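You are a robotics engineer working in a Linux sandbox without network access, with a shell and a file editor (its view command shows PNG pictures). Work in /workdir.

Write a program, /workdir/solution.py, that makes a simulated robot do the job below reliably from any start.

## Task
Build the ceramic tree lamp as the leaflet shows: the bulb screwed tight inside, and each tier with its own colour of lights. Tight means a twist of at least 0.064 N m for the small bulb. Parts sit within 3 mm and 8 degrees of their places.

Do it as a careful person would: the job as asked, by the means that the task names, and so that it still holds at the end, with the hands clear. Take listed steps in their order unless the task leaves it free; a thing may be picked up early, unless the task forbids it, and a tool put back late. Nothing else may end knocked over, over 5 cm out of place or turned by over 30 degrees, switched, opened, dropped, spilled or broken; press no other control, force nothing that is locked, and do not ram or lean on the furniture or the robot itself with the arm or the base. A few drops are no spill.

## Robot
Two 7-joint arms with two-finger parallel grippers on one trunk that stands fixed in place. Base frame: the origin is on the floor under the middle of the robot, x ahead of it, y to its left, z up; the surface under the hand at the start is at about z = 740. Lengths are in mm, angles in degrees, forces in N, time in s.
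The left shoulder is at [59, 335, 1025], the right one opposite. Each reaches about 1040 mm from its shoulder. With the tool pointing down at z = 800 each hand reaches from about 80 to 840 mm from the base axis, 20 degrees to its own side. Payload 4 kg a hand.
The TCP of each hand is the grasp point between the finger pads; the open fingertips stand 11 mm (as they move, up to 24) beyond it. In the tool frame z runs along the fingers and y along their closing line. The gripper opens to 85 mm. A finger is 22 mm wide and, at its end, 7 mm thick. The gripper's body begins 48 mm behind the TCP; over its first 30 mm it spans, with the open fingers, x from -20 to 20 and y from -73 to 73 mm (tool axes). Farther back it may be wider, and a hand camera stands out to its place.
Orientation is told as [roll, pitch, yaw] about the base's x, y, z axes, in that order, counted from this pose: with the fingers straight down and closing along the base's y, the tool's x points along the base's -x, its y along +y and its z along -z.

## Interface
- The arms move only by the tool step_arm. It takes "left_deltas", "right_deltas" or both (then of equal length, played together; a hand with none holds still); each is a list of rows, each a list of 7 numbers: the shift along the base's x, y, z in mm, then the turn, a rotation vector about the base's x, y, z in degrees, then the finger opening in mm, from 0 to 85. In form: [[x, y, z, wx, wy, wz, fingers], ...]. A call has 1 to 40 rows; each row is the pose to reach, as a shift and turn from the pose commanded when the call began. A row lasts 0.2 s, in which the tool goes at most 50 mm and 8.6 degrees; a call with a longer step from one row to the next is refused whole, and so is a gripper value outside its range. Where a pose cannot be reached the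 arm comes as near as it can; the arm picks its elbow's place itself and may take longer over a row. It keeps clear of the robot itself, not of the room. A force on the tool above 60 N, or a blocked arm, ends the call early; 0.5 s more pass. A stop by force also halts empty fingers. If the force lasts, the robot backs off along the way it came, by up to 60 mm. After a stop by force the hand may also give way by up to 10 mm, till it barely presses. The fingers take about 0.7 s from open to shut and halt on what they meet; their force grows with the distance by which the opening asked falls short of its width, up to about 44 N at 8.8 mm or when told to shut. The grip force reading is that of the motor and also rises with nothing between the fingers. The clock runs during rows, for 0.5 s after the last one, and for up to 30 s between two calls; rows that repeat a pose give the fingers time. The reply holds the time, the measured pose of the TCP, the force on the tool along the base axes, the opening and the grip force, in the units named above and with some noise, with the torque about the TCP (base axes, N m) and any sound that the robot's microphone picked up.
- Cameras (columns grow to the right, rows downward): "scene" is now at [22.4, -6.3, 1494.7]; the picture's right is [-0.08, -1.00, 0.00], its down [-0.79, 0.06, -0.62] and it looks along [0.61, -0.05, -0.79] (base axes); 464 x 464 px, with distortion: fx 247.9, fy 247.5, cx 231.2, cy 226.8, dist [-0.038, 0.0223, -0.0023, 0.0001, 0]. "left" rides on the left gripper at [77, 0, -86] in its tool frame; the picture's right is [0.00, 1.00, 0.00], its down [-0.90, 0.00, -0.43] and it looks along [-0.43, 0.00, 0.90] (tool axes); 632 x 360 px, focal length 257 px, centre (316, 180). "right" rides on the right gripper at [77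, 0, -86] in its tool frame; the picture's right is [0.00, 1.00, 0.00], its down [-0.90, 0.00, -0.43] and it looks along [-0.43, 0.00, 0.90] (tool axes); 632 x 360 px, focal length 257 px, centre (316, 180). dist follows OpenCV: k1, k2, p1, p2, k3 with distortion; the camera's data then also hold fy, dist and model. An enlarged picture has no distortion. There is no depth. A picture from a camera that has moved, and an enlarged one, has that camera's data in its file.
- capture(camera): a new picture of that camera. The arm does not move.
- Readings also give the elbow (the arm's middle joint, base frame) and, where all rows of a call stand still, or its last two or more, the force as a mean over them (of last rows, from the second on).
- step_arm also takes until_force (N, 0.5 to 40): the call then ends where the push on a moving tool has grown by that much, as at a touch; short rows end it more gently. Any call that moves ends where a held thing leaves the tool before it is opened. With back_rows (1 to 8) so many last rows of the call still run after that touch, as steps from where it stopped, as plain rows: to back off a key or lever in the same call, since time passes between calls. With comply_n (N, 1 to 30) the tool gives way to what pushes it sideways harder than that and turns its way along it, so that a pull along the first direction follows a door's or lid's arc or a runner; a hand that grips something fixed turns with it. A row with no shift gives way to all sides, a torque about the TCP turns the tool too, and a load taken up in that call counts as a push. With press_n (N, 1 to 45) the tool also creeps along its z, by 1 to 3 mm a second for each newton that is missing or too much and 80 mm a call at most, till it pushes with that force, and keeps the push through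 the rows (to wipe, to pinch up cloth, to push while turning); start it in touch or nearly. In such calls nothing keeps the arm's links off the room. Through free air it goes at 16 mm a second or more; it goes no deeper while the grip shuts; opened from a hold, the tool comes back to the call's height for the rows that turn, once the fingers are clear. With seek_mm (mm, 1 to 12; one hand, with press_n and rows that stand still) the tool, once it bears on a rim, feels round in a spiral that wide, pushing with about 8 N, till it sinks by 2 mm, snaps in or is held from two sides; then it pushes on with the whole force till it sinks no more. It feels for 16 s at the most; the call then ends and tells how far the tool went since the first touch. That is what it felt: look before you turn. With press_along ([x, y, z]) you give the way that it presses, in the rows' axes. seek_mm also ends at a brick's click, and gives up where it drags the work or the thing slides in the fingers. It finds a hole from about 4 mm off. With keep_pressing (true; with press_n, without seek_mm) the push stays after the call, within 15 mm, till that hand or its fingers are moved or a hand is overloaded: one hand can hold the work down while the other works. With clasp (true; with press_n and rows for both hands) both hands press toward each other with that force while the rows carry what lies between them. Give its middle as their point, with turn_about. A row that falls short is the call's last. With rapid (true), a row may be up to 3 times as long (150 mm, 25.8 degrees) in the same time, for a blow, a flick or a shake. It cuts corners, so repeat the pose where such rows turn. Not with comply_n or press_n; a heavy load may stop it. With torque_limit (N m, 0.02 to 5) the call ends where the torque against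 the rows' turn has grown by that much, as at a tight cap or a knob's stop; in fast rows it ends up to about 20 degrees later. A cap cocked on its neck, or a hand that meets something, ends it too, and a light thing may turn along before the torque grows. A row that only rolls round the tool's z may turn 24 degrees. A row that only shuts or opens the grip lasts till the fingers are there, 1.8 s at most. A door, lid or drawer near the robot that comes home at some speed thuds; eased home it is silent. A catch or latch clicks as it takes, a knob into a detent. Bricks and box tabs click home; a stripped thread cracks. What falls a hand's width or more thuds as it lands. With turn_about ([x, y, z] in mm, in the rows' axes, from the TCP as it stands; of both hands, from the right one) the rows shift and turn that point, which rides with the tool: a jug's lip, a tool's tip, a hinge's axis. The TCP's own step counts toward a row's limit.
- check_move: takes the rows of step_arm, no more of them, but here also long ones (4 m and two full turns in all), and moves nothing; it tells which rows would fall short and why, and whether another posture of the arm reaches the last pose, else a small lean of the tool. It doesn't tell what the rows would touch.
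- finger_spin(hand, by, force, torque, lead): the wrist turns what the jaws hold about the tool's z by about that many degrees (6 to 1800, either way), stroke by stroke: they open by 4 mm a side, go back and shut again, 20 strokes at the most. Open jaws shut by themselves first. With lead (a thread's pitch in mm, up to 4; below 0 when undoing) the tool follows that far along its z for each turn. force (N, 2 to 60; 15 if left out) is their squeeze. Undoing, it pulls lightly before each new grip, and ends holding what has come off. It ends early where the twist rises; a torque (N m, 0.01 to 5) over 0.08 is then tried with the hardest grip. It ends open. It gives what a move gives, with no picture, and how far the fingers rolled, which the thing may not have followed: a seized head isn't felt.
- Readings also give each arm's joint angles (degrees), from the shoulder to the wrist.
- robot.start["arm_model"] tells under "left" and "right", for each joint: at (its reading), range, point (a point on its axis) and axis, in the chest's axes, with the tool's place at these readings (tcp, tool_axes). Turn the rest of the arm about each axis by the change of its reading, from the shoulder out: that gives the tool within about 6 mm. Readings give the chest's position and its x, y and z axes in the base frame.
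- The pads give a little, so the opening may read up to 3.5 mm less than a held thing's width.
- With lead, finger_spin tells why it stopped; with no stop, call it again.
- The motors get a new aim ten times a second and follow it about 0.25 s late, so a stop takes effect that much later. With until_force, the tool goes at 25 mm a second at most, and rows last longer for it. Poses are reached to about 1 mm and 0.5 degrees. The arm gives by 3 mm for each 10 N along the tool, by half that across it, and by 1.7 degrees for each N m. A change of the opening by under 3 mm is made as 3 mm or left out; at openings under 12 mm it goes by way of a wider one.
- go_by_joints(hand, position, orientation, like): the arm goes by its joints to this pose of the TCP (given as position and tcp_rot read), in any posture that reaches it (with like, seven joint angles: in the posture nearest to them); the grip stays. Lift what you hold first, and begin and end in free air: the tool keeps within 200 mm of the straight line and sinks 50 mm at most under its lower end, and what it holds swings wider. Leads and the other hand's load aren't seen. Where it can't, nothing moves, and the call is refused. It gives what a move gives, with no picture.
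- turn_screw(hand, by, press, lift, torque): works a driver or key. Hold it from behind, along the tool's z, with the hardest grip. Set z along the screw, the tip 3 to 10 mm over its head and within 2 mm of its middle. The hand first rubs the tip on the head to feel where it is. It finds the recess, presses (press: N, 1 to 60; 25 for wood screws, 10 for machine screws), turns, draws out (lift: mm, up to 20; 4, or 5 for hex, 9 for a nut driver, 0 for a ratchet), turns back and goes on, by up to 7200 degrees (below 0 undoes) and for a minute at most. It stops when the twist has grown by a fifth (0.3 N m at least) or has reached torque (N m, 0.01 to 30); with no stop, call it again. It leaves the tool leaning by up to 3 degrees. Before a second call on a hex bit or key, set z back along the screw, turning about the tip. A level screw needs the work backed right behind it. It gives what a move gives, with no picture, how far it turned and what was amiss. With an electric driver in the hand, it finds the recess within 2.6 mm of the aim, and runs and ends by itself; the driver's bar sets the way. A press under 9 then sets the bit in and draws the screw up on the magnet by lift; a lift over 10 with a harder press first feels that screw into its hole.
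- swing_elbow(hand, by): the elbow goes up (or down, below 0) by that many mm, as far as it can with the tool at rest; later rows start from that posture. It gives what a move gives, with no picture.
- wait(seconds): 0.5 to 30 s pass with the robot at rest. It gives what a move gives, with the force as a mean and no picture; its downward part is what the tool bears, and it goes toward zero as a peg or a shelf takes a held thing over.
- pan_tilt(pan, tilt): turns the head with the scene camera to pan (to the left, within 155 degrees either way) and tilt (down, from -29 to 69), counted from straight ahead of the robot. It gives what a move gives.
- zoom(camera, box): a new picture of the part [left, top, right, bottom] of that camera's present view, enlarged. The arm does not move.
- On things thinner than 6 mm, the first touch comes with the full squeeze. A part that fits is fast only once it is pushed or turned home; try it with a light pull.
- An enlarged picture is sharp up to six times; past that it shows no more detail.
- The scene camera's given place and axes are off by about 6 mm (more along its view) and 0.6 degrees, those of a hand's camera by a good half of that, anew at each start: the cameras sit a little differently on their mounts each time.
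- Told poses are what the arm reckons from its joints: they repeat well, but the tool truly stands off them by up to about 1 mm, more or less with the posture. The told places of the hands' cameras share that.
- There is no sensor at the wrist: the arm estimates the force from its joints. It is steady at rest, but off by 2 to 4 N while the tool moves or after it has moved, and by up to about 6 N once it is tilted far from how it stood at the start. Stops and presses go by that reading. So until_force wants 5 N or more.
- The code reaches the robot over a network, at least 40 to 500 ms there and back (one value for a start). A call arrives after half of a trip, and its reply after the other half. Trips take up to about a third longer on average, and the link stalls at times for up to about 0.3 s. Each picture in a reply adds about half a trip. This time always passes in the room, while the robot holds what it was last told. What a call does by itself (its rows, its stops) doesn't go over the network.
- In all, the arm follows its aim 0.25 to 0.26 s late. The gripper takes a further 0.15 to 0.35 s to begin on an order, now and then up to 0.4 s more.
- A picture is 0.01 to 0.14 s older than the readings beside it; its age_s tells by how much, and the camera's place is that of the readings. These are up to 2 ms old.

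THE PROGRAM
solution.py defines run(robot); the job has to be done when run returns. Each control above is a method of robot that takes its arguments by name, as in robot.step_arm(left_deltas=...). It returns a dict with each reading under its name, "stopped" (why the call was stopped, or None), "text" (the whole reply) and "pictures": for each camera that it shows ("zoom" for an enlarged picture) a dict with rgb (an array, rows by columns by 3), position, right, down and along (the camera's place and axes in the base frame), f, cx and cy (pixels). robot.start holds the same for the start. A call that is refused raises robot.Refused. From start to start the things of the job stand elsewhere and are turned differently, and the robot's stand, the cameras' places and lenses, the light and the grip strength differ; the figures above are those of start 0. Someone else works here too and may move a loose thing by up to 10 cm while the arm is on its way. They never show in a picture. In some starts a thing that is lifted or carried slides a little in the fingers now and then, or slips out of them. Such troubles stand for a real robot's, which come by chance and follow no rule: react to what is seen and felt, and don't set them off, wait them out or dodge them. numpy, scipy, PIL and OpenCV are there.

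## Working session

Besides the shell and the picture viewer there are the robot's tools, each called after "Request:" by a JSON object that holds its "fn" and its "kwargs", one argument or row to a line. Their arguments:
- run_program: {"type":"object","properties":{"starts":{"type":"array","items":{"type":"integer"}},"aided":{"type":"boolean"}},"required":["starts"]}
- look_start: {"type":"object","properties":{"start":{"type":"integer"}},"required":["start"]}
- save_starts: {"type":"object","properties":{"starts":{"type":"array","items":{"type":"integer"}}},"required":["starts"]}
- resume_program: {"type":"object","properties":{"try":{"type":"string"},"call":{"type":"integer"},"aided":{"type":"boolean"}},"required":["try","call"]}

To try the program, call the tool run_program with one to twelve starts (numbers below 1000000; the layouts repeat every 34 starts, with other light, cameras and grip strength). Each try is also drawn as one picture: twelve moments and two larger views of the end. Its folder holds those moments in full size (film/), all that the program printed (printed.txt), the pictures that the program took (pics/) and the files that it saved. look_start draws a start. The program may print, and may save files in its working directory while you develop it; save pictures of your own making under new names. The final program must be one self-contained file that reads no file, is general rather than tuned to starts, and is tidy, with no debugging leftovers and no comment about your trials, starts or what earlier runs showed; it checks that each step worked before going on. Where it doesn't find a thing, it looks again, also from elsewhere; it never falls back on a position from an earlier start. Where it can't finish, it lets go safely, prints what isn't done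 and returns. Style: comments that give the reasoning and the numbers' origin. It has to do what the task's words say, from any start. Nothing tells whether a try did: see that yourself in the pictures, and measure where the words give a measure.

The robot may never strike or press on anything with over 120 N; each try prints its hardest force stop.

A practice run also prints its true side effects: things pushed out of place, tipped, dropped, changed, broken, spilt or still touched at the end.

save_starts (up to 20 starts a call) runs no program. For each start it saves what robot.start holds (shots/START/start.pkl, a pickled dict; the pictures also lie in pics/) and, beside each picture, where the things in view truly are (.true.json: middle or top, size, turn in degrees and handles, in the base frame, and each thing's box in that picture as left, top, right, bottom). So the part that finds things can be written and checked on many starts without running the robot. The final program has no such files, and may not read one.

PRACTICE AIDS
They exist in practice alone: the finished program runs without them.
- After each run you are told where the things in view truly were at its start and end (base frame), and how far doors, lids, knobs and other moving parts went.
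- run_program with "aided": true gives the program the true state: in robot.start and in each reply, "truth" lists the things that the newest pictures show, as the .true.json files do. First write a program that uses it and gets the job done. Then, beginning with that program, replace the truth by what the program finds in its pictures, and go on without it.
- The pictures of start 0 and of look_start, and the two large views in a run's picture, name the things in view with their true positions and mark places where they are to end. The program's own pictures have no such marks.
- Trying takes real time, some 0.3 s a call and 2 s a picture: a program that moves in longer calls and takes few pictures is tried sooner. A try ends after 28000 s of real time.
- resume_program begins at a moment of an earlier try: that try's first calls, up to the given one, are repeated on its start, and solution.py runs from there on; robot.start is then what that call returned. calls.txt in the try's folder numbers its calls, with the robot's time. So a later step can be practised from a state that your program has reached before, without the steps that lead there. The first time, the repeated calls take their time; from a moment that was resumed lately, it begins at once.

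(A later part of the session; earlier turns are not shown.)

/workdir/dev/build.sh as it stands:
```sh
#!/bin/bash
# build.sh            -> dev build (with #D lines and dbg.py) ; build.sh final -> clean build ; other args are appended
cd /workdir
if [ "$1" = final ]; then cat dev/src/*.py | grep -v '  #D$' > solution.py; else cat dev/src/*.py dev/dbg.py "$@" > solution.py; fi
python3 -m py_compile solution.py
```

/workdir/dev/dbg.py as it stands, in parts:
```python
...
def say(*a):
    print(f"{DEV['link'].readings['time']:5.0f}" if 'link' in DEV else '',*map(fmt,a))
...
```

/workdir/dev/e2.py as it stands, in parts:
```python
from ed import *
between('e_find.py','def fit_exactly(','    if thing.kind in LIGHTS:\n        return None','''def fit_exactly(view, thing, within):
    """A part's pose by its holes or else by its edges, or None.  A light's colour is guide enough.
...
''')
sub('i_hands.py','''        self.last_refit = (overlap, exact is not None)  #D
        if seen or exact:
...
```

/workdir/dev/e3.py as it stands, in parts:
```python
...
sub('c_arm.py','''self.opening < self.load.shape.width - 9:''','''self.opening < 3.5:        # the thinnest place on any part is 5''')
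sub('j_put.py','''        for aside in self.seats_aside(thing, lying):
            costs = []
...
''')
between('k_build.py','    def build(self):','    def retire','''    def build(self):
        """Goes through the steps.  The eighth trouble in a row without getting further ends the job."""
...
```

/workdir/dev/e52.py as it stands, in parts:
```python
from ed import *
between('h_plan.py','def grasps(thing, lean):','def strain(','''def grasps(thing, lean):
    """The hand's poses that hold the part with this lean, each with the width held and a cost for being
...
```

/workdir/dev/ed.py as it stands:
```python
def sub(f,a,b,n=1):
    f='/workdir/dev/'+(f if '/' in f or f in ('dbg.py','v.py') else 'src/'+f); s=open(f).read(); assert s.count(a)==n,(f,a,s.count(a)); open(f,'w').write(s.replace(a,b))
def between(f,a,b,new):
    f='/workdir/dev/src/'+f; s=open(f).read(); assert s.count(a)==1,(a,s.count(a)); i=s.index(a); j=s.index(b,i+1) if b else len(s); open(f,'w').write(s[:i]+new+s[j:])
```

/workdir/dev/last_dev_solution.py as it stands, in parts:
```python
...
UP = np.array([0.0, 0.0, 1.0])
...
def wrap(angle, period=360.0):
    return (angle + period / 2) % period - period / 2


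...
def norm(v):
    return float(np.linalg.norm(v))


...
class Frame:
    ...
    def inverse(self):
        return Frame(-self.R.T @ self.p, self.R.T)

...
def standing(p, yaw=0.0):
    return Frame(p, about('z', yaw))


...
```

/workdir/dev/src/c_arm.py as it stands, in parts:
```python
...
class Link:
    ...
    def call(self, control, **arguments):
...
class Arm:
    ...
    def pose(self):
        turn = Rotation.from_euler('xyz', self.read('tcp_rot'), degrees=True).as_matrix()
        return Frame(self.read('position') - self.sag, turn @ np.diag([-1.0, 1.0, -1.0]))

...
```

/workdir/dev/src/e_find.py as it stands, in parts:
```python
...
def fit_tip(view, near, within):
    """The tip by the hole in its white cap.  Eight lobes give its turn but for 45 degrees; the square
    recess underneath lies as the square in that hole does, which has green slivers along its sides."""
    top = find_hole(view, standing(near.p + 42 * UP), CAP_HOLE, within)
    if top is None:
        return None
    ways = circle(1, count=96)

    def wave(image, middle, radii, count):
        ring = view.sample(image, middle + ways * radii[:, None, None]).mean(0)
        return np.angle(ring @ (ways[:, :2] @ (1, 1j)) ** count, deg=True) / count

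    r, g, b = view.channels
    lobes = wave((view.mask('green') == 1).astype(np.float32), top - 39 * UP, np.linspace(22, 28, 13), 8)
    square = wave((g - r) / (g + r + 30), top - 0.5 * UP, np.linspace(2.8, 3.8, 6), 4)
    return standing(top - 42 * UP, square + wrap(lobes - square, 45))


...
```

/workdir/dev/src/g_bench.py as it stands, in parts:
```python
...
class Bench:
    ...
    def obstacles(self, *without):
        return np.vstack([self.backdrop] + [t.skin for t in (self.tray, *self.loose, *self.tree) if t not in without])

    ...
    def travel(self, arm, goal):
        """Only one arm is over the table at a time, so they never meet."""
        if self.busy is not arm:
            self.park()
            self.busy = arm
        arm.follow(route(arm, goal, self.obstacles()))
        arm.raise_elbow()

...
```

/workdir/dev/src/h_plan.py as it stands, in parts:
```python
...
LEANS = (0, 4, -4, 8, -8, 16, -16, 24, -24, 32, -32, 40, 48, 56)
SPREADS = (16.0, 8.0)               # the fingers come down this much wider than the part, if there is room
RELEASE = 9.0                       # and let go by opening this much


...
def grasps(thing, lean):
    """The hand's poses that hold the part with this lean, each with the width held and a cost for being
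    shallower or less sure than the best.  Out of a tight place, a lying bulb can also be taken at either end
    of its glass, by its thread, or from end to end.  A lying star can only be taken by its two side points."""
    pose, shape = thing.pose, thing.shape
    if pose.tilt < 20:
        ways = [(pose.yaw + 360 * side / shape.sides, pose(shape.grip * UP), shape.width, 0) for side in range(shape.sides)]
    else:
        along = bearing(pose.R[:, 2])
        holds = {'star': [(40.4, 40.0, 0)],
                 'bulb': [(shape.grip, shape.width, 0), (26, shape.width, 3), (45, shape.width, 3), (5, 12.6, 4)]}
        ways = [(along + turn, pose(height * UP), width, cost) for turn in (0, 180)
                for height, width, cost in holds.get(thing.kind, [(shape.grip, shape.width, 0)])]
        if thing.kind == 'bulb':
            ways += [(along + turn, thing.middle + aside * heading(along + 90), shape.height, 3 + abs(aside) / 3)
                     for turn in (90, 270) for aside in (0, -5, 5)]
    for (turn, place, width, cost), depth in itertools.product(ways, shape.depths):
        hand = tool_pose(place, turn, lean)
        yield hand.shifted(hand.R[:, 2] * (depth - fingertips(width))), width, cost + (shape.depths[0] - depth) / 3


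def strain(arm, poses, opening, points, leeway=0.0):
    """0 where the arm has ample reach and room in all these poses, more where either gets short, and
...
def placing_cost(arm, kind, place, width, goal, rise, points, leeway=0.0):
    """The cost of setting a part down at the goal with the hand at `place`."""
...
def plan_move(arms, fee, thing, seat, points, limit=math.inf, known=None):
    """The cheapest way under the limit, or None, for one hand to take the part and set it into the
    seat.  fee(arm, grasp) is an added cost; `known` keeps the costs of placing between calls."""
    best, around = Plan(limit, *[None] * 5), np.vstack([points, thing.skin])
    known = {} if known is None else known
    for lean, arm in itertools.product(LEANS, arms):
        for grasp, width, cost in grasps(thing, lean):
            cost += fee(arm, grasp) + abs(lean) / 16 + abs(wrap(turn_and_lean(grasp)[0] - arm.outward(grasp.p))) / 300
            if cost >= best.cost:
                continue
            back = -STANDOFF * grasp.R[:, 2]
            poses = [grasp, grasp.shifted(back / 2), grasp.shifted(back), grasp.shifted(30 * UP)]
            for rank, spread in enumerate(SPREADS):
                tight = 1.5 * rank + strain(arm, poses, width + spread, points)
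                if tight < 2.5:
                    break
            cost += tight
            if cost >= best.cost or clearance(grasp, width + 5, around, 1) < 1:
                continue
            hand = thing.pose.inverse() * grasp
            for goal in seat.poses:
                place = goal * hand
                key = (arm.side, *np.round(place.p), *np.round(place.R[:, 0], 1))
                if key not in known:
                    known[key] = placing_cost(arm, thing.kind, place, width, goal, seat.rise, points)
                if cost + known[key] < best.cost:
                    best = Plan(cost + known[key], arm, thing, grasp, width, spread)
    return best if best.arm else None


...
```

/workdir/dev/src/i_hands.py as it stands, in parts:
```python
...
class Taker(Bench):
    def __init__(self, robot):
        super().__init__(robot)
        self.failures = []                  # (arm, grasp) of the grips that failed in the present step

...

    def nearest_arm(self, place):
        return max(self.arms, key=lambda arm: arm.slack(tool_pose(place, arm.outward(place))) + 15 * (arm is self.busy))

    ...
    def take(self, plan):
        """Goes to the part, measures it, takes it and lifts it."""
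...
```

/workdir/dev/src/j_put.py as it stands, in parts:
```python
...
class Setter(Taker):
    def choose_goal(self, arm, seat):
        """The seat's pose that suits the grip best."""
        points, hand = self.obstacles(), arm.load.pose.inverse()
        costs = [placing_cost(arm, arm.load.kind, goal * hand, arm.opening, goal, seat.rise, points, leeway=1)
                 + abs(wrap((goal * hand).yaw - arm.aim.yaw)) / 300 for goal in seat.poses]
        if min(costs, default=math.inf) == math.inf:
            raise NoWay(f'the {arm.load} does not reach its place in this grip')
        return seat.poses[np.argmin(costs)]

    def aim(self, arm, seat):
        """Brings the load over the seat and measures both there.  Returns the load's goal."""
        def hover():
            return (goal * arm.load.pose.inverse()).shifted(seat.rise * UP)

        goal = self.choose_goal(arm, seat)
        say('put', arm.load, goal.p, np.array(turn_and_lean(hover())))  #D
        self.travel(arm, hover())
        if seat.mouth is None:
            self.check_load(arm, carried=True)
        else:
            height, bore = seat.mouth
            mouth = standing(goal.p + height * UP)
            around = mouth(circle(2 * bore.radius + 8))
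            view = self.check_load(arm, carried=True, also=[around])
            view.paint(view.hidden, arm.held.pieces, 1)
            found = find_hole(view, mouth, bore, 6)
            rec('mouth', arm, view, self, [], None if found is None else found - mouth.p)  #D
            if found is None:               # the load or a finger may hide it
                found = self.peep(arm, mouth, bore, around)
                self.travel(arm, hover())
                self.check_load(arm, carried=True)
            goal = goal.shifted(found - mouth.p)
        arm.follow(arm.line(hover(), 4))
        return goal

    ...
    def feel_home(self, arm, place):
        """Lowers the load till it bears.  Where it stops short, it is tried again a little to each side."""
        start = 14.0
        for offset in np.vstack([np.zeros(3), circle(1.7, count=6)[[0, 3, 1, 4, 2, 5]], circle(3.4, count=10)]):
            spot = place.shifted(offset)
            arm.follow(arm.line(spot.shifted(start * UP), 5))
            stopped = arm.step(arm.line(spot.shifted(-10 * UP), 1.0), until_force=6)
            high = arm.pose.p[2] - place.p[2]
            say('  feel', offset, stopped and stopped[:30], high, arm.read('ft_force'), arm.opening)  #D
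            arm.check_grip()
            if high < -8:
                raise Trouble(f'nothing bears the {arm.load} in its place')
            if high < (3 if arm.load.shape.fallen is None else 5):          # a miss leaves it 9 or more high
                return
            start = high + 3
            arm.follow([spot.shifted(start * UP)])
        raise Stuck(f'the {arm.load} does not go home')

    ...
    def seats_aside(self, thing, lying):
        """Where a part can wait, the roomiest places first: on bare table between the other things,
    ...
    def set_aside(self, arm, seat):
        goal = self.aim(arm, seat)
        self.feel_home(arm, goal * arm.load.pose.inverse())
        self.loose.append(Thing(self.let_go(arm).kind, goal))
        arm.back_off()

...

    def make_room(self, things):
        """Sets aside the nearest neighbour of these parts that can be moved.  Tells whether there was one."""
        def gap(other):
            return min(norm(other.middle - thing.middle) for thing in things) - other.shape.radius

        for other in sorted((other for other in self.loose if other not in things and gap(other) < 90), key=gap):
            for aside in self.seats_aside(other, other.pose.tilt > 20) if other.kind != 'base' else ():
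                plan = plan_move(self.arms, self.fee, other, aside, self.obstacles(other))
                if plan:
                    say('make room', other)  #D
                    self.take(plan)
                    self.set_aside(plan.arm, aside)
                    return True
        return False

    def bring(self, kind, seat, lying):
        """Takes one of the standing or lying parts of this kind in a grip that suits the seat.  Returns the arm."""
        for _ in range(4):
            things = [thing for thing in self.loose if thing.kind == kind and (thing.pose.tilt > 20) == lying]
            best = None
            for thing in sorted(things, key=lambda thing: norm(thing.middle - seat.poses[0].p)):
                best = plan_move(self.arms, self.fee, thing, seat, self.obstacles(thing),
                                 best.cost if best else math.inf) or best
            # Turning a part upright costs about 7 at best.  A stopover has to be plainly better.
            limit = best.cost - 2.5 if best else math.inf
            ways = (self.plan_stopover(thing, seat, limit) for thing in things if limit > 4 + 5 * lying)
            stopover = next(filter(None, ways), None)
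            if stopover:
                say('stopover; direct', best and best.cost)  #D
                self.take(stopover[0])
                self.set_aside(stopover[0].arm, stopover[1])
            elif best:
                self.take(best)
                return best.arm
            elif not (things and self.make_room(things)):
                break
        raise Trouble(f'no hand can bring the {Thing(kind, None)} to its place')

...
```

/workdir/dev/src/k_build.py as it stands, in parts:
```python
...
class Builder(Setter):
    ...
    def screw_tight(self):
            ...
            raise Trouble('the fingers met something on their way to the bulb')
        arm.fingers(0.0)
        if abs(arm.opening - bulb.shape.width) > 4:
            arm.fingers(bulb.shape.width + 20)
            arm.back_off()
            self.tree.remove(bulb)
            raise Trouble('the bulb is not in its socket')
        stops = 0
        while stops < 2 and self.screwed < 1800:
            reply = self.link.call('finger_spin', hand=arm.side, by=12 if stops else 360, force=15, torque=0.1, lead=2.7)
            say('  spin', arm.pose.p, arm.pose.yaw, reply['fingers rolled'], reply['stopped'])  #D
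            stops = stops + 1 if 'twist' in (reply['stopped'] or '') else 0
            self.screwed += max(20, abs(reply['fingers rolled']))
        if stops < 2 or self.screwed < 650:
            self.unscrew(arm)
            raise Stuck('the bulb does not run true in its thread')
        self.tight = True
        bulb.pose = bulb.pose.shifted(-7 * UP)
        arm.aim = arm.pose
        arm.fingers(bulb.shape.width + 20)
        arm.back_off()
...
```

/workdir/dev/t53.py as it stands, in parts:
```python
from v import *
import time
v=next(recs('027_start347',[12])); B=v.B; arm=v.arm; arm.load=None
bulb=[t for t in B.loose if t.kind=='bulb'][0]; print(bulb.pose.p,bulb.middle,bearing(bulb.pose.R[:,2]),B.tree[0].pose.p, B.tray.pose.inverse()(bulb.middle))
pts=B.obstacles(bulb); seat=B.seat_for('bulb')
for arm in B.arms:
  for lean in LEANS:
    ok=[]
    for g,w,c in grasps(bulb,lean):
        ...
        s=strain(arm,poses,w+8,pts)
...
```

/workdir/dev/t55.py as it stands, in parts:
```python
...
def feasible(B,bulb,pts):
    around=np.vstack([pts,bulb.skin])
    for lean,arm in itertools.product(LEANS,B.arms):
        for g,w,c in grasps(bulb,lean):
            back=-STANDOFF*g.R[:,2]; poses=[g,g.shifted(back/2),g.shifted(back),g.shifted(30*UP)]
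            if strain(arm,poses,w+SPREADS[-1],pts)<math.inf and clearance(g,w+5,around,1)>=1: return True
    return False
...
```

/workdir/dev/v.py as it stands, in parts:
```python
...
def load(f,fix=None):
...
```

View /workdir/dev/z.png

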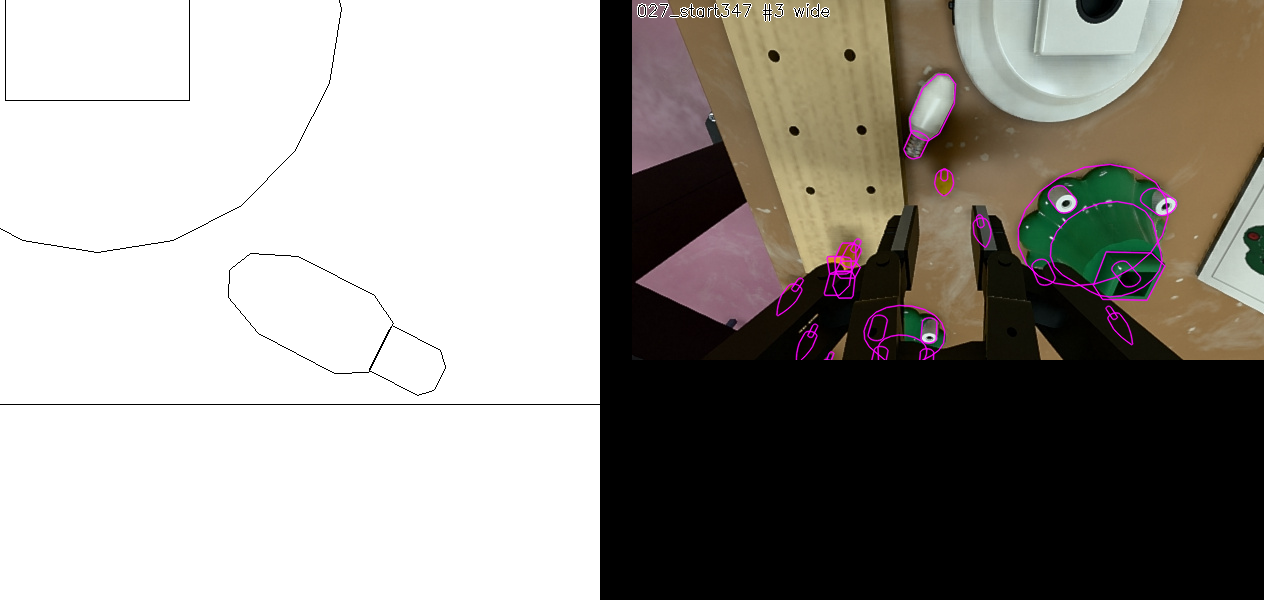

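```bash
cd /workdir/dev; cat > e53.py <<'E'
from ed import *
sub('h_plan.py',"(26, shape.width, 3), (45, shape.width, 3), (5, 12.6, 4)]","(26, shape.width, 3), (49, shape.width, 4), (5, 12.6, 4)]")
sub('h_plan.py',"""SPREADS = (16.0, 8.0)               # the fingers come down this much wider than the part, if there is room
RELEASE = 9.0                       # and let go by opening this much
""","""# The fingers come down this much wider than the part, each with its cost; the last only on what has fallen already.
SPREADS = ((16.0, 0), (8.0, 1.5), (5.0, 4))
RELEASE = 9.0                       # they let go by opening this much
""")
sub('h_plan.py',"""            for rank, spread in enumerate(SPREADS):
                tight = 1.5 * rank + strain(arm, poses, width + spread, points)
                if tight < 2.5:
                    break
""","""            tight, spread = math.inf, None
            for wider, risk in SPREADS[:2 + (thing.pose.tilt > 20)]:
                if risk < tight and (total := risk + strain(arm, poses, width + wider, points)) < tight:
                    tight, spread = total, wider
""")
sub('h_plan.py',"known[key] = placing_cost(arm, thing.kind, place, width, goal, seat.rise, points)","known[key] = fee(arm, place) + placing_cost(arm, thing.kind, place, width, goal, seat.rise, points)")
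sub('h_plan.py',"fee(arm, grasp) is an added cost;","fee(arm, pose) is an added cost at either end;")
between('i_hands.py',"        self.failures = []  ","    def nearest_arm",'''        self.failures = []                  # (arm, pose) where taking or placing has failed in the present step

    def fee(self, arm, pose):
        """Changing arms and calibrating a camera take time; what failed is likely to fail again."""
        alike = sum(arm is other and norm(pose.p - failed.p) < 15 and norm(pose.R - failed.R) < 0.7
                    for other, failed in self.failures)
        return 0.35 * (arm is not self.busy) + 0.75 * (arm.white is None) + 2 * alike

''')
sub('j_put.py',"""                 + abs(wrap((goal * hand).yaw - arm.aim.yaw)) / 300 for goal in seat.poses]""","""                 + self.fee(arm, goal * hand) + abs(wrap((goal * hand).yaw - arm.aim.yaw)) / 300 for goal in seat.poses]""")
sub('j_put.py',"""        self.travel(arm, hover())
        if seat.mouth is None:""","""        self.failures.append((arm, goal * arm.load.pose.inverse()))
        self.travel(arm, hover())
        self.failures.pop()
        if seat.mouth is None:""")
between('j_put.py',"    def make_room(self, things):","    def bring(",'''    def make_room(self, things):
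        """Sets the nearest neighbour of these parts that can be moved out of their way.  Tells whether there was one."""
        def gap(place, shape):
            return min(norm(place - thing.middle) for thing in things) - shape.radius

        for other in sorted((other for other in self.loose if other not in things), key=lambda other: gap(other.middle, other.shape)):
            for aside in self.seats_aside(other, other.pose.tilt > 20) if gap(other.middle, other.shape) < 80 else ():
                if other.kind != 'base' and gap(aside.poses[0].p, other.shape) > 90:
                    plan = plan_move(self.arms, self.fee, other, aside, self.obstacles(other))
                    if plan:
                        say('make room', other)  #D
                        self.take(plan)
                        self.set_aside(plan.arm, aside)
                        return True
        return False

''')
E
python3 e53.py; sed -i 's/SPREADS\[-1\]/5/' t55.py; sed -i 's/w+8/w+5/' t53.py; python3 t55.py 1;  python3 t53.py | grep -v '\[\]' | cut -c1-200 | head -12
```

```text
027_start347 [-48.  64.] 13 tray 7.7 base 10.2 without base: True
027_start357 [-200.   -9.] -105 tray 2.3 base 149.8 without base: False
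025_start215 [ 7. 64.] 162 tray 5.1 base 1.3 without base: True
025_start215 [12. 62.] 165 tray 5.4 base 3.6 without base: True
025_start215 [-60.  75.] 123 tray 4.6 base 5.6 without base: True
5 of 280
[ 563.3  -253.21  750.9 ] [ 591.46 -244.41  750.9 ] 17.358947279685065 [ 689.27 -258.86  740.  ] [58.77 63.86 -7.1 ]
right 0 [(17, 21.6, np.float64(10.4), 1), (17, 21.6, np.float64(11.0), 1), (17, 21.6, np.float64(11.7), 1), (17, 21.6, np.float64(12.4), 1)]
right 4 [(17, 21.6, np.float64(10.6), np.float64(0.8)), (17, 21.6, np.float64(11.3), np.float64(0.8)), (17, 21.6, np.float64(11.9), np.float64(0.8)), (17, 21.6, np.float64(12.6), np.float64(0.8))]
right -4 [(17, 21.6, np.float64(10.5), 1), (17, 21.6, np.float64(6.9), 1), (17, 21.6, np.float64(7.6), 1), (17, 21.6, np.float64(8.2), 1)]
right -8 [(17, 21.6, np.float64(11.1), 1), (17, 21.6, np.float64(7.4), 1), (17, 21.6, np.float64(8.0), 1)]
right -16 [(17, 21.6, np.float64(12.4), 1)]
Plan(cost=np.float64(17.45030775641726), arm=<v.FakeArm object at 0x7f38b613ce10>, thing=<v.Thing object at 0x7f38b658b570>, grasp=<v.Frame object at 0x7f38b5fc7e30>, width=21.6, spread=5.0) 1.8619494
[ 463.22 -435.04  750.9 ] 10.223050544312148
[7.0, 7.1, 7.1, 7.2, 7.2, 7.3, 7.3, 7.4, np.float64(7.6), np.float64(8.1), np.float64(13.4), None, None, np.float64(8.3), np.float64(7.8), 7.4, 7.3, 7.3, 7.2, 7.2, 7.1, 7.1, 7.0, 7.0]
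[ 475.22 -375.04  750.9 ] 10.223050544312148
[7.0, 7.0, 7.1, 7.1, 7.2, 7.2, 7.3, 7.3, 7.4, np.float64(7.8), np.float64(8.3), 8.7, None, np.float64(9.0), np.float64(8.0), np.float64(7.6), 7.4, 7.3, 7.3, 7.2, 7.2, 7.1, 7.1, 7.0]
[ 547.22 -303.04  750.9 ] 10.223050544312148
```

```bash
cd /workdir; for s in 246 230 350 219; do echo $s; sed -n '/== step tip/,/== step star/p' runs/027_start$s/log.txt | grep -v -e wide -e "== step" -e TROUBLE| cut -c1-130; done
```

```text
246
  977 take tip right 2.03 [43.4 16.0] [679.8 99.2 794.9] 18.00 16.00
  982   #121 close (0.92 True) [-1.5 -0.5 0.0] -88.37
Trying again: the grip on the tip has to be chosen anew.
  982 take tip right 2.12 [0.0 16.0] [676.9 102.2 794.9] 18.00 16.00
  989   #123 close (0.92 True) [-0.0 0.4 0.0] 90.12
Trying again: the grip on the tip has to be chosen anew.
  999   #124 over 2
  999 take tip left 2.41 [-46.9 8.0] [681.8 104.6 795.4] 18.00 16.00
 1010   #126 close (0.74 True) [-0.7 -0.1 0.0] -88.26
Trying again: the grip on the tip has to be chosen anew.
 1010 take tip left 1.84 [44.8 8.0] [681.0 100.8 795.4] 18.00 16.00
 1016   #128 close (0.74 True) [-0.2 0.1 0.0] 90.21
Trying again: the grip on the tip has to be chosen anew.
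 1021   #129 over 2
 1021 take tip left 2.71 [-136.7 8.0] [685.4 104.5 795.4] 18.00 16.00
 1034   #131 close (0.72 True) [-0.9 -0.3 0.0] -88.21
Trying again: the grip on the tip has to be chosen anew.
 1034 take tip left 2.07 [0.1 16.0] [677.5 102.5 794.9] 18.00 16.00
 1042   #133 close (0.92 True) [-0.1 -0.1 0.0] 89.90
Trying again: the grip on the tip has to be chosen anew.
 1047   #134 over 2
 1047 take tip left 2.94 [-91.6 -16.0] [683.4 97.6 794.9] 18.00 16.00
 1059   #136 close (0.83 True) [-1.0 0.1 0.0] 90.86
Trying again: the grip on the tip has to be chosen anew.
 1059 take tip left 2.24 [-90.8 16.0] [682.6 108.0 794.9] 18.00 16.00
 1064   #138 close (0.71 True) [0.2 -0.5 0.0] 0.80
 1072   #139 gripped 1 [-0.0 -0.7 0.0] [0.0 -0.0 -0.0] 17.90
 1074 put tip [580.3 -145.6 912.0] [-91.2 15.9]
 1079   #140 hover 1 [-0.1 -0.1 -0.3] [0.0 0.1 0.0] 17.90
 1087   feel [0.0 0.0 0.0] stopped in row 22 (left hand): -0.47 [1.1 -0.8 1.2] 17.90
 1093   #141 seated 1 [-1.1 0.4 0.0] 0.04 [-1.1 0.4 0.0] 21.43
230
  932 take tip left 2.74 [0.0 16.0] [772.4 198.0 794.9] 18.00 16.00
  944   #119 close (0.72 True) [-0.3 -0.7 0.0] -89.69
Trying again: the grip on the tip has to be chosen anew.
  944 take tip left 2.11 [-44.7 16.0] [773.6 200.9 794.9] 18.00 16.00
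  947   #121 close (0.69 True) [-0.2 0.1 0.0] -0.15
  953   #122 gripped 0 [0.0 0.0 0.0] [0.0 0.0 0.0] 18.00
  955 put tip [682.6 -49.4 912.0] [-47.1 16.2]
  960   #123 hover 0 [0.0 0.0 0.0] [0.0 0.0 0.0] 18.00
  968   feel [0.0 0.0 0.0] stopped in row 21 (left hand): -0.10 [0.1 1.8 1.5] 18.00
  973   #124 seated 1 [0.8 0.1 0.0] 0.03 [0.9 0.1 0.0] 20.95
350
  780 take tip left 1.24 [-2.1 4.0] [640.6 183.8 795.5] 18.00 16.00
  787 straighten right [-28.9 21.7 47.5 96.4 -11.1 88.2 17.4] [-60.5 18.0 3.3 95.2 -0.7 86.7 2.2]
  792   #114 close (0.76 True) [-0.0 -0.5 0.0] 89.77
Trying again: the grip on the tip has to be chosen anew.
  792 take tip left 0.61 [-47.3 4.0] [641.0 184.2 795.5] 18.00 16.00
  795   #116 close (0.75 True) [-0.2 0.5 0.0] 0.49
  801   #117 gripped 1 [-0.0 0.6 0.0] [-0.0 -0.0 0.0] 18.10
  802 put tip [577.1 -82.5 912.0] [-58.7 3.9]
  807   #118 hover 1 [0.0 0.0 0.4] [-0.0 -0.1 0.0] 18.10
  814   feel [0.0 0.0 0.0] stopped in row 20 (left hand): 0.18 [0.3 0.4 2.6] 18.10
  819   #119 seated 1 [-0.1 0.6 0.0] 0.02 [-0.1 0.6 0.0] 21.82
219
 1280 take tip left 3.74 [1.6 24.0] [771.4 203.1 794.0] 18.00 16.00
 1292   #129 close (0.92 True) [-0.2 -0.2 0.0] 0.25
 1302   #130 gripped 0 [0.0 0.0 0.0] [0.0 0.0 0.0] 18.10
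 1304 put tip [704.6 -77.3 912.0] [-11.3 24.2]
 1310   #131 hover 0 [0.0 0.0 0.0] [0.0 0.0 0.0] 18.10
 1316   feel [0.0 0.0 0.0] stopped in row 10 (left hand): 8.70 [0.2 -0.2 -1.1] 18.10
 1321   feel [1.7 0.0 0.0] stopped in row 7 (left hand):  9.80 [-0.4 -0.3 -0.6] 18.10
 1328   feel [-1.7 0.0 0.0] stopped in row 18 (left hand): 0.50 [0.5 -0.2 -0.2] 18.10
 1334   #132 seated 1 [1.1 0.7 0.3] 0.04 [1.2 0.7 0.0] 7.08
```

```bash
cd /workdir; cat > dev/t57.py <<'E'
import re,glob,sys
for f in sorted(glob.glob(f'/workdir/runs/{sys.argv[1]}*/log.txt')):
    out=[];y=[]
    for l in open(f):
        m=re.search(r'spin \[.*?\] (\S+) (\S+) (.*)',l)
        if m: out.append(f"{float(m.group(2)):.0f}{'' if m.group(3)=='None' else '*' if 'torque asked' in m.group(3) else '('+m.group(3)[:30]+')'}")
        m=re.search(r'#\d+ base \[(\S+) (\S+) \S+\] (\S+)',l)
        if m: y.append([float(x) for x in m.groups()])
    print(f.split('/')[-2],' '.join(out),[round(b-a,1) for a,b in zip(y[0],y[-1])] if y else '')
E
python3 dev/t57.py '02[5-7]'; grep -n "finger_spin" -A0 runs/027_start344/calls.txt; cat runs/027_start344/printed.txt | head; ls runs/027_start344
```

```text
025_start215 360 360 182* 1* [1.3, 1.0, -6.5]
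025_start219 360 360 171* 1* [0.0, 0.5, -2.4]
025_start230 240(the grip shut on nothing) 0(the jaws are shut, and hold no) 0(the jaws are shut, and hold no) 0(the jaws are shut, and hold no) 0(the jaws are shut, and hold no) 0(the jaws are shut, and hold no) 0(the jaws are shut, and hold no) 0(the jaws are shut, and hold no) 0(the jaws are shut, and hold no) 0(the jaws are shut, and hold no) 0(the jaws are shut, and hold no) 0(the jaws are shut, and hold no) 0(the jaws are shut, and hold no) 0(the jaws are shut, and hold no) 0(the jaws are shut, and hold no) 0(the jaws are shut, and hold no) 0(the jaws are shut, and hold no) 0(the jaws are shut, and hold no) 0(the jaws are shut, and hold no) 0(the jaws are shut, and hold no) 0(the jaws are shut, and hold no) 0(the jaws are shut, and hold no) 0(the jaws are shut, and hold no) 0(the jaws are shut, and hold no) 0(the jaws are shut, and hold no) 0(the jaws are shut, and hold no) 0(the jaws are shut, and hold no) 0(the jaws are shut, and hold no) 0(the jaws are shut, and hold no) 0(the jaws are shut, and hold no) 0(the jaws are shut, and hold no) 0(the jaws are shut, and hold no) 0(the jaws are shut, and hold no) 0(the jaws are shut, and hold no) 0(the jaws are shut, and hold no) 0(the jaws are shut, and hold no) 0(the jaws are shut, and hold no) 0(the jaws are shut, and hold no) 0(the jaws are shut, and hold no) 0(the jaws are shut, and hold no) 0(the jaws are shut, and hold no) 0(the jaws are shut, and hold no) 0(the jaws are shut, and hold no) 0(the jaws are shut, and hold no) 0(the jaws are shut, and hold no) 0(the jaws are shut, and hold no) 0(the jaws are shut, and hold no) 0(the jaws are shut, and hold no) 0(the jaws are shut, and hold no) 0(the jaws are shut, and hold no) 0(the jaws are shut, and hold no) 0(the jaws are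 shut, and hold no) 0(the jaws are shut, and hold no) 0(the jaws are shut, and hold no) 0(the jaws are shut, and hold no) 0(the jaws are shut, and hold no) 0(the jaws are shut, and hold no) 0(the jaws are shut, and hold no) 0(the jaws are shut, and hold no) 0(the jaws are shut, and hold no) 0(the jaws are shut, and hold no) 0(the jaws are shut, and hold no) 0(the jaws are shut, and hold no) 0(the jaws are shut, and hold no) 0(the jaws are shut, and hold no) 0(the jaws are shut, and hold no) 0(the jaws are shut, and hold no) 0(the jaws are shut, and hold no) 0(the jaws are shut, and hold no) 0(the jaws are shut, and hold no) 0(the jaws are shut, and hold no) 0(the jaws are shut, and hold no) 0(the jaws are shut, and hold no) 0(the jaws are shut, and hold no) 0(the jaws are shut, and hold no) 0(the jaws are shut, and hold no) 0(the jaws are shut, and hold no) 0(the jaws are shut, and hold no) 0(the jaws are shut, and hold no) [-31.8, -8.7, -23.8]
025_start238 360 360 171* 1* [1.2, 4.3, -6.8]
025_start243 360 360 152* 1* [-0.5, -1.4, -10.6]
025_start246  [0.0, 0.0, 0.0]
027_start219 360 360 171* 1* [-2.0, -0.2, -6.2]
027_start230 360 360 173* 1* [0.3, 1.5, -6.7]
027_start246 360 360 165* 1* [-0.4, -0.2, -3.8]
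027_start344 360 360 191* 1* [0.7, 0.5, -20.6]
027_start346 360 360 143* 1* [0.0, 0.7, -10.1]
027_start347  [0.0, 0.0, 0.0]
027_start350 360 360 171* 1* [-0.7, -1.7, -12.6]
027_start352 360 360 158* 1* [-0.1, 0.9, -25.3]
027_start353 360 360 143* 2* [1.2, 4.7, -6.9]
027_start354 360 360 183* 1* [1.0, 4.5, -9.8]
027_start356 360 360 143* 1* [0.5, 1.3, -6.2]
027_start357 360 360 183* 2* [-1.2, 0.7, -3.8]
76:76 162.8 s finger_spin
77:77 194.9 s finger_spin
78:78 230.2 s finger_spin
79:79 241.8 s finger_spin
calls.txt
cp
film
film.png
joints.txt
log.txt
pics
printed.txt
rec
recs.pkl
solution.py
```

```bash
cd /workdir; for s in 219 352; do echo $s; sed -n '/== step large/,/== step red/p' runs/027_start$s/log.txt | grep -v -e wide -e "== step" -e TROUBLE -e spin| cut -c1-130; done;  sed -n '/== step bulb/,/== step large/p' runs/027_start353/log.txt | grep -v -e wide -e "== step" -e TROUBLE -e spin| cut -c1-130; grep -c "feel \[[^0]" runs/027*/log.txt
```

```text
219
  217 straighten left [-4.2 22.4 52.6 97.1 -12.2 88.4 19.3] [-41.3 17.5 0.6 95.9 -0.2 86.2 1.4]
  338   #8 base [705.2 -77.1 740.0] -146.03
  338 take large tier left 5.46 [-49.0 32.0] [849.4 52.0 812.1] 40 16.00
  354   #10 close (0.91 True) [-0.5 -0.3 0.0] -0.01
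  366   #11 gripped 4 [-0.1 -0.3 -0.0] [-0.0 0.1 0.1] 40.00
  368 put large tier [705.2 -77.1 774.0] [-55.9 31.9]
  373   #12 hover 4 [-0.2 -0.1 0.1] [-0.0 0.1 -0.0] 40.00
  381   feel [0.0 0.0 0.0] stopped in row 11 (left hand): 7.45 [-0.5 -0.8 -3.5] 40.00
  385   feel [1.7 0.0 0.0] stopped in row 6 (left hand):  8.55 [-1.7 0.4 -2.5] 40.00
  390   feel [-1.7 0.0 0.0] stopped in row 8 (left hand):  7.85 [-0.4 1.0 -2.3] 40.00
  395   feel [0.9 1.5 0.0] stopped in row 8 (left hand):  6.75 [-0.9 0.0 -3.8] 40.00
  402   feel [-0.9 -1.5 0.0] stopped in row 16 (left hand): 0.45 [0.8 0.2 -1.5] 40.00
  408   #13 seated 4 [-0.1 -0.0 -0.3] 0.17 [-0.2 -0.0 0.0] 0.03
352
  379   #18 base [657.6 -96.7 740.0] -158.90
  379 take large tier left 5.39 [-26.6 32.0] [852.5 62.7 812.1] 40 16.00
  391   #20 close (0.92 True) [-1.6 -0.1 0.0] -0.09
  397   #21 gripped 4 [0.4 -0.6 0.0] [-0.0 -0.0 -0.1] 40.00
  399 put large tier [657.6 -96.7 774.0] [-68.8 32.2]
  403   #22 hover 4 [0.4 -0.5 0.1] [-0.2 -0.3 0.0] 40.00
  410   feel [0.0 0.0 0.0] stopped in row 10 (left hand): 8.20 [1.3 1.2 -2.3] 40.00
  414   feel [1.7 0.0 0.0] stopped in row 7 (left hand):  7.30 [-1.6 1.1 -4.6] 40.00
  419   feel [-1.7 0.0 0.0] stopped in row 17 (left hand): 0.10 [-1.7 0.0 -2.4] 40.00
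  424   #23 seated 4 [-0.6 -0.1 0.3] 0.20 [-0.6 -0.1 0.0] 0.11
   89 stopover; direct None
   89 take bulb right 3.96 [58.7 8.0] [717.0 24.1 771.1] 21.60 16.00
  111   #4 close (0.83 True) [-2.5 -0.1 0.0] -1.39
  123   #5 gripped 0.62 [-0.5 0.2 0.0] [0.0 0.0 0.0] 21.90
  125 put bulb [575.3 -483.7 750.9] [60.1 8.0]
  132   #6 hover 0.59 [-0.0 -0.6 -2.5] [0.0 0.0 0.0] 21.90
  140   feel [0.0 0.0 0.0] stopped in row 22 (right hand) -2.18 [0.5 -0.1 0.7] 21.90
  144 take bulb right 7.57 [60.0 -24.0] [597.0 -446.2 769.6] 21.60 16.00
  149   #8 close (0.92 True) [10.9 -6.0 0.0] -0.42
Trying again: the grip on the bulb has to be chosen anew.
  149 take bulb right 7.69 [-120.4 24.0] [608.1 -452.4 769.6] 21.60 16.00
  164   #10 close (0.79 True) [1.2 0.4 0.0] 1.18
  174   #11 gripped 0.62 [-0.2 -0.7 0.0] [0.0 0.0 0.0] 21.60
  176 put bulb [660.9 -251.8 777.0] [-105.2 -66.2]
  183   #12 hover 0.65 [0.0 0.2 0.6] [0.0 0.0 0.0] 21.60
  183   #13 mouth [1.5 3.3 0.0]
  189   feel [0.0 0.0 0.0] stopped in row 10 (right hand) 9.06 [-1.9 -1.2 0.9] 21.60
  193   feel [1.7 0.0 0.0] stopped in row 7 (right hand): 10.06 [-1.5 -1.1 1.1] 21.60
  198   feel [-1.7 0.0 0.0] stopped in row 12 (right hand) 5.36 [-0.1 -3.0 1.7] 21.60
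  202   feel [0.9 1.5 0.0] stopped in row 6 (right hand): 10.06 [-0.8 -2.0 2.6] 21.60
  208   feel [-0.9 -1.5 0.0] stopped in row 17 (right hand) 1.46 [-1.6 -0.9 1.7] 21.60
runs/027_start219/log.txt:5
runs/027_start230/log.txt:0
runs/027_start246/log.txt:0
runs/027_start344/log.txt:0
runs/027_start346/log.txt:0
runs/027_start347/log.txt:0
runs/027_start350/log.txt:0
runs/027_start352/log.txt:2
runs/027_start353/log.txt:3
runs/027_start354/log.txt:0
runs/027_start356/log.txt:0
runs/027_start357/log.txt:14
```

```bash
cd /workdir; sed -n '/== step small/,$p' runs/027_start353/log.txt | cut -c1-200 | head -24; grep -h -B3 -A12 "slipped\|STOP" runs/025_start219/log.txt | cut -c1-200 | head -30
```

```text
  692 == step small after call 347
  692 take small tier right 0.10 [-36.3 0.0] [399.3 -368.2 810.5] 20 16.00
  697   #81 wide
  697   #82 close (0.82 True) [0.4 -0.3 0.0] 0.08
  704   #83 gripped 3 [0.1 -0.1 -0.0] [0.0 -0.0 -0.6] 20.10
  706 put small tier [661.8 -246.6 868.0] [-51.5 -0.1]
  710    STOP step_arm stopped in row 14 (right hand): the held thing left the tool; the commanded pose is now the measured one
Trying again: the right arm stopped: stopped in row 14 (right hand): the held thing left the tool; the commanded pose is now the measured one.
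  710 TROUBLE ([661.6 -246.7 964.2] 0.00)
Trying again: the small tier has slipped out.
  711 TROUBLE ([661.4 -246.8 964.4] 0.00)
  716   #84 over 6
  716 == step small after call 370
  730   #85 search 6
  734   #86 search 6
  738    HEARD heard: crash
  739   #87 search 7
  739 take small tier right 5.49 [45.0 32.0] [655.0 -350.5 811.2] 20 16.00
  744   #88 wide
Trying again: something has been moved near the small tier.
  744 TROUBLE ([638.3 -367.9 849.6] 36.00)
  749   #89 over 7
  749 == step small after call 394
  749 take small tier right 3.16 [135.0 8.0] [690.6 -346.1 812.3] 20 16.00
 1172   #113 wide
 1172   #114 close (0.89 False) [0.1 0.0 0.0] 0.00
 1182   #115 gripped 0.67 [-1.0 0.5 0.0] [0.0 0.0 0.0] 12.70
 1184    STOP step_arm stopped in row 4 (right hand): the held thing left the tool; the commanded pose is now the measured one
Trying again: the right arm stopped: stopped in row 4 (right hand): the held thing left the tool; the commanded pose is now the measured one.
 1184 TROUBLE ([681.4 244.6 801.9] 0.00)
Trying again: the blue light has slipped out.
 1186 TROUBLE ([681.4 244.5 801.6] 0.00)
 1194   #116 over 4
 1194 == step blue after call 554
 1194 take blue light right 12.95 [-0.2 48.0] [722.3 81.9 774.2] 12.40 16.00
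 1232   #117 wide
 1232   #118 close (0.81 False) [-0.1 -0.1 0.0] 0.00
 1242   #119 gripped 0.43 [-0.8 -0.2 0.0] [0.0 0.0 0.0] 12.50
 1244 put blue light [728.3 -104.2 878.3] [90.1 48.0]
 1255   #120 hover 0.63 [-0.8 -0.3 -1.7] [-0.0 2.5 0.0] 12.50
 1255   #121 mouth None
 1259   #122 mouth2 [-0.4 1.4 0.0]
 1264   #123 hover 0.61 [-0.2 -0.2 0.5] [-0.0 0.5 -0.0] 12.50
```

```bash
cd /workdir/dev; cat > e54.py <<'E'
from ed import *
sub('e_find.py',"return standing(top - 42 * UP, square + wrap(lobes - square, 45))","return standing(top - 42 * UP, near.yaw + wrap(square + wrap(lobes - square, 45) - near.yaw, 90))")
sub('j_put.py',"            if high < (3 if arm.load.shape.fallen is None else 5):          # a miss leaves it 9 or more high\n","            if high < 4.5:                  # a miss leaves it 7 or more high\n")
sub('k_build.py',"""            reply = self.link.call('finger_spin', hand=arm.side, by=12 if stops else 360, force=15, torque=0.1, lead=2.7)
""","""            by = float(np.clip(820 - self.screwed, 12, 360)) if not stops else 12
            reply = self.link.call('finger_spin', hand=arm.side, by=by, force=15, torque=0.1, lead=2.7)
""")
sub('k_build.py',"self.screwed += max(20, abs(reply['fingers rolled']))","self.screwed += max(10, abs(reply['fingers rolled']))")
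sub('k_build.py',"""pitch of 2.7 and two and a half turns; a bulb that jams much sooner is cocked, and is set anew.\"\"\"""","""pitch of 2.7 and is about 860 degrees long.  Its end is met in short strokes, as a stop takes effect
        late; a bulb that jams much sooner is cocked, and is set anew.\"\"\"""")
sub('k_build.py',"while stops < 2 and self.screwed < 1800:","while stops < 2 and self.screwed < 1500:")
E
python3 e54.py; cd ..; dev/build.sh; cat dev/sum.py
```

```text
# sum.py RUNPREFIX : short digest of logs
import sys,glob,re
for f in sorted(glob.glob(f'/workdir/runs/{sys.argv[1]}*/log.txt')):
    L=open(f).read().split('\n'); out=[]; step=''
    for i,l in enumerate(L):
        if '== step' in l: step=l.split()[3]+'@'+l.split()[-1]
        m=re.search(r'hover (\S+) \[(.*?)\] \[(.*?)\]',l)
        if m:
            d=[float(x) for x in m[2].split()]; r=[float(x) for x in m[3].split()]
            if float(m[1])<.5 or max(map(abs,d))>2.2 or max(map(abs,r))>1.5: out.append(f'{step} {l[6:70].strip()}')
        m=re.search(r'(gripped) (\S+) ',l)
        if m and float(m[2])<.5: out.append(f'{step} {l[6:50].strip()}')
        m=re.search(r'#(\d+) placed (\S+) (\S+)',l)
        if m and float(m[2])<.65: out.append(f'{step} {l[6:80].strip()}')
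        if 'feel' in l and '[0.0 0.0 0.0] stop' not in l: out.append(f'{step} feel {l.split("]")[0].split("[")[1]} {l.split(" [")[-2].split()[-1]}')
        if any(k in l for k in ('Trying','Given up','HEARD','STOP','REACH','straighten','make room','unseen','search','unscrew','mouth2 None')): out.append(f'{step} {l.strip()[:130]}')
        if ' end ' in l and '()' not in l: out.append(l)
        if 'take ' in l and float(re.search(r'(left|right) (\S+)',l)[2])>8.5: out.append(f'{step} {l[6:60]}')
    end=[l for l in L if 'END' in l]
    print(f.split('/')[-2],'BUILT' if 'The lamp is built.' in L else 'NOT BUILT',end[0] if end else 'CRASH', 'stopovers',sum('stopover' in l for l in L),'cal',[l.split()[-1][:4] for l in L if 'calibration' in l])
    for o in out[:int(sys.argv[2]) if len(sys.argv)>2 else 14]: print('    ',o)
```

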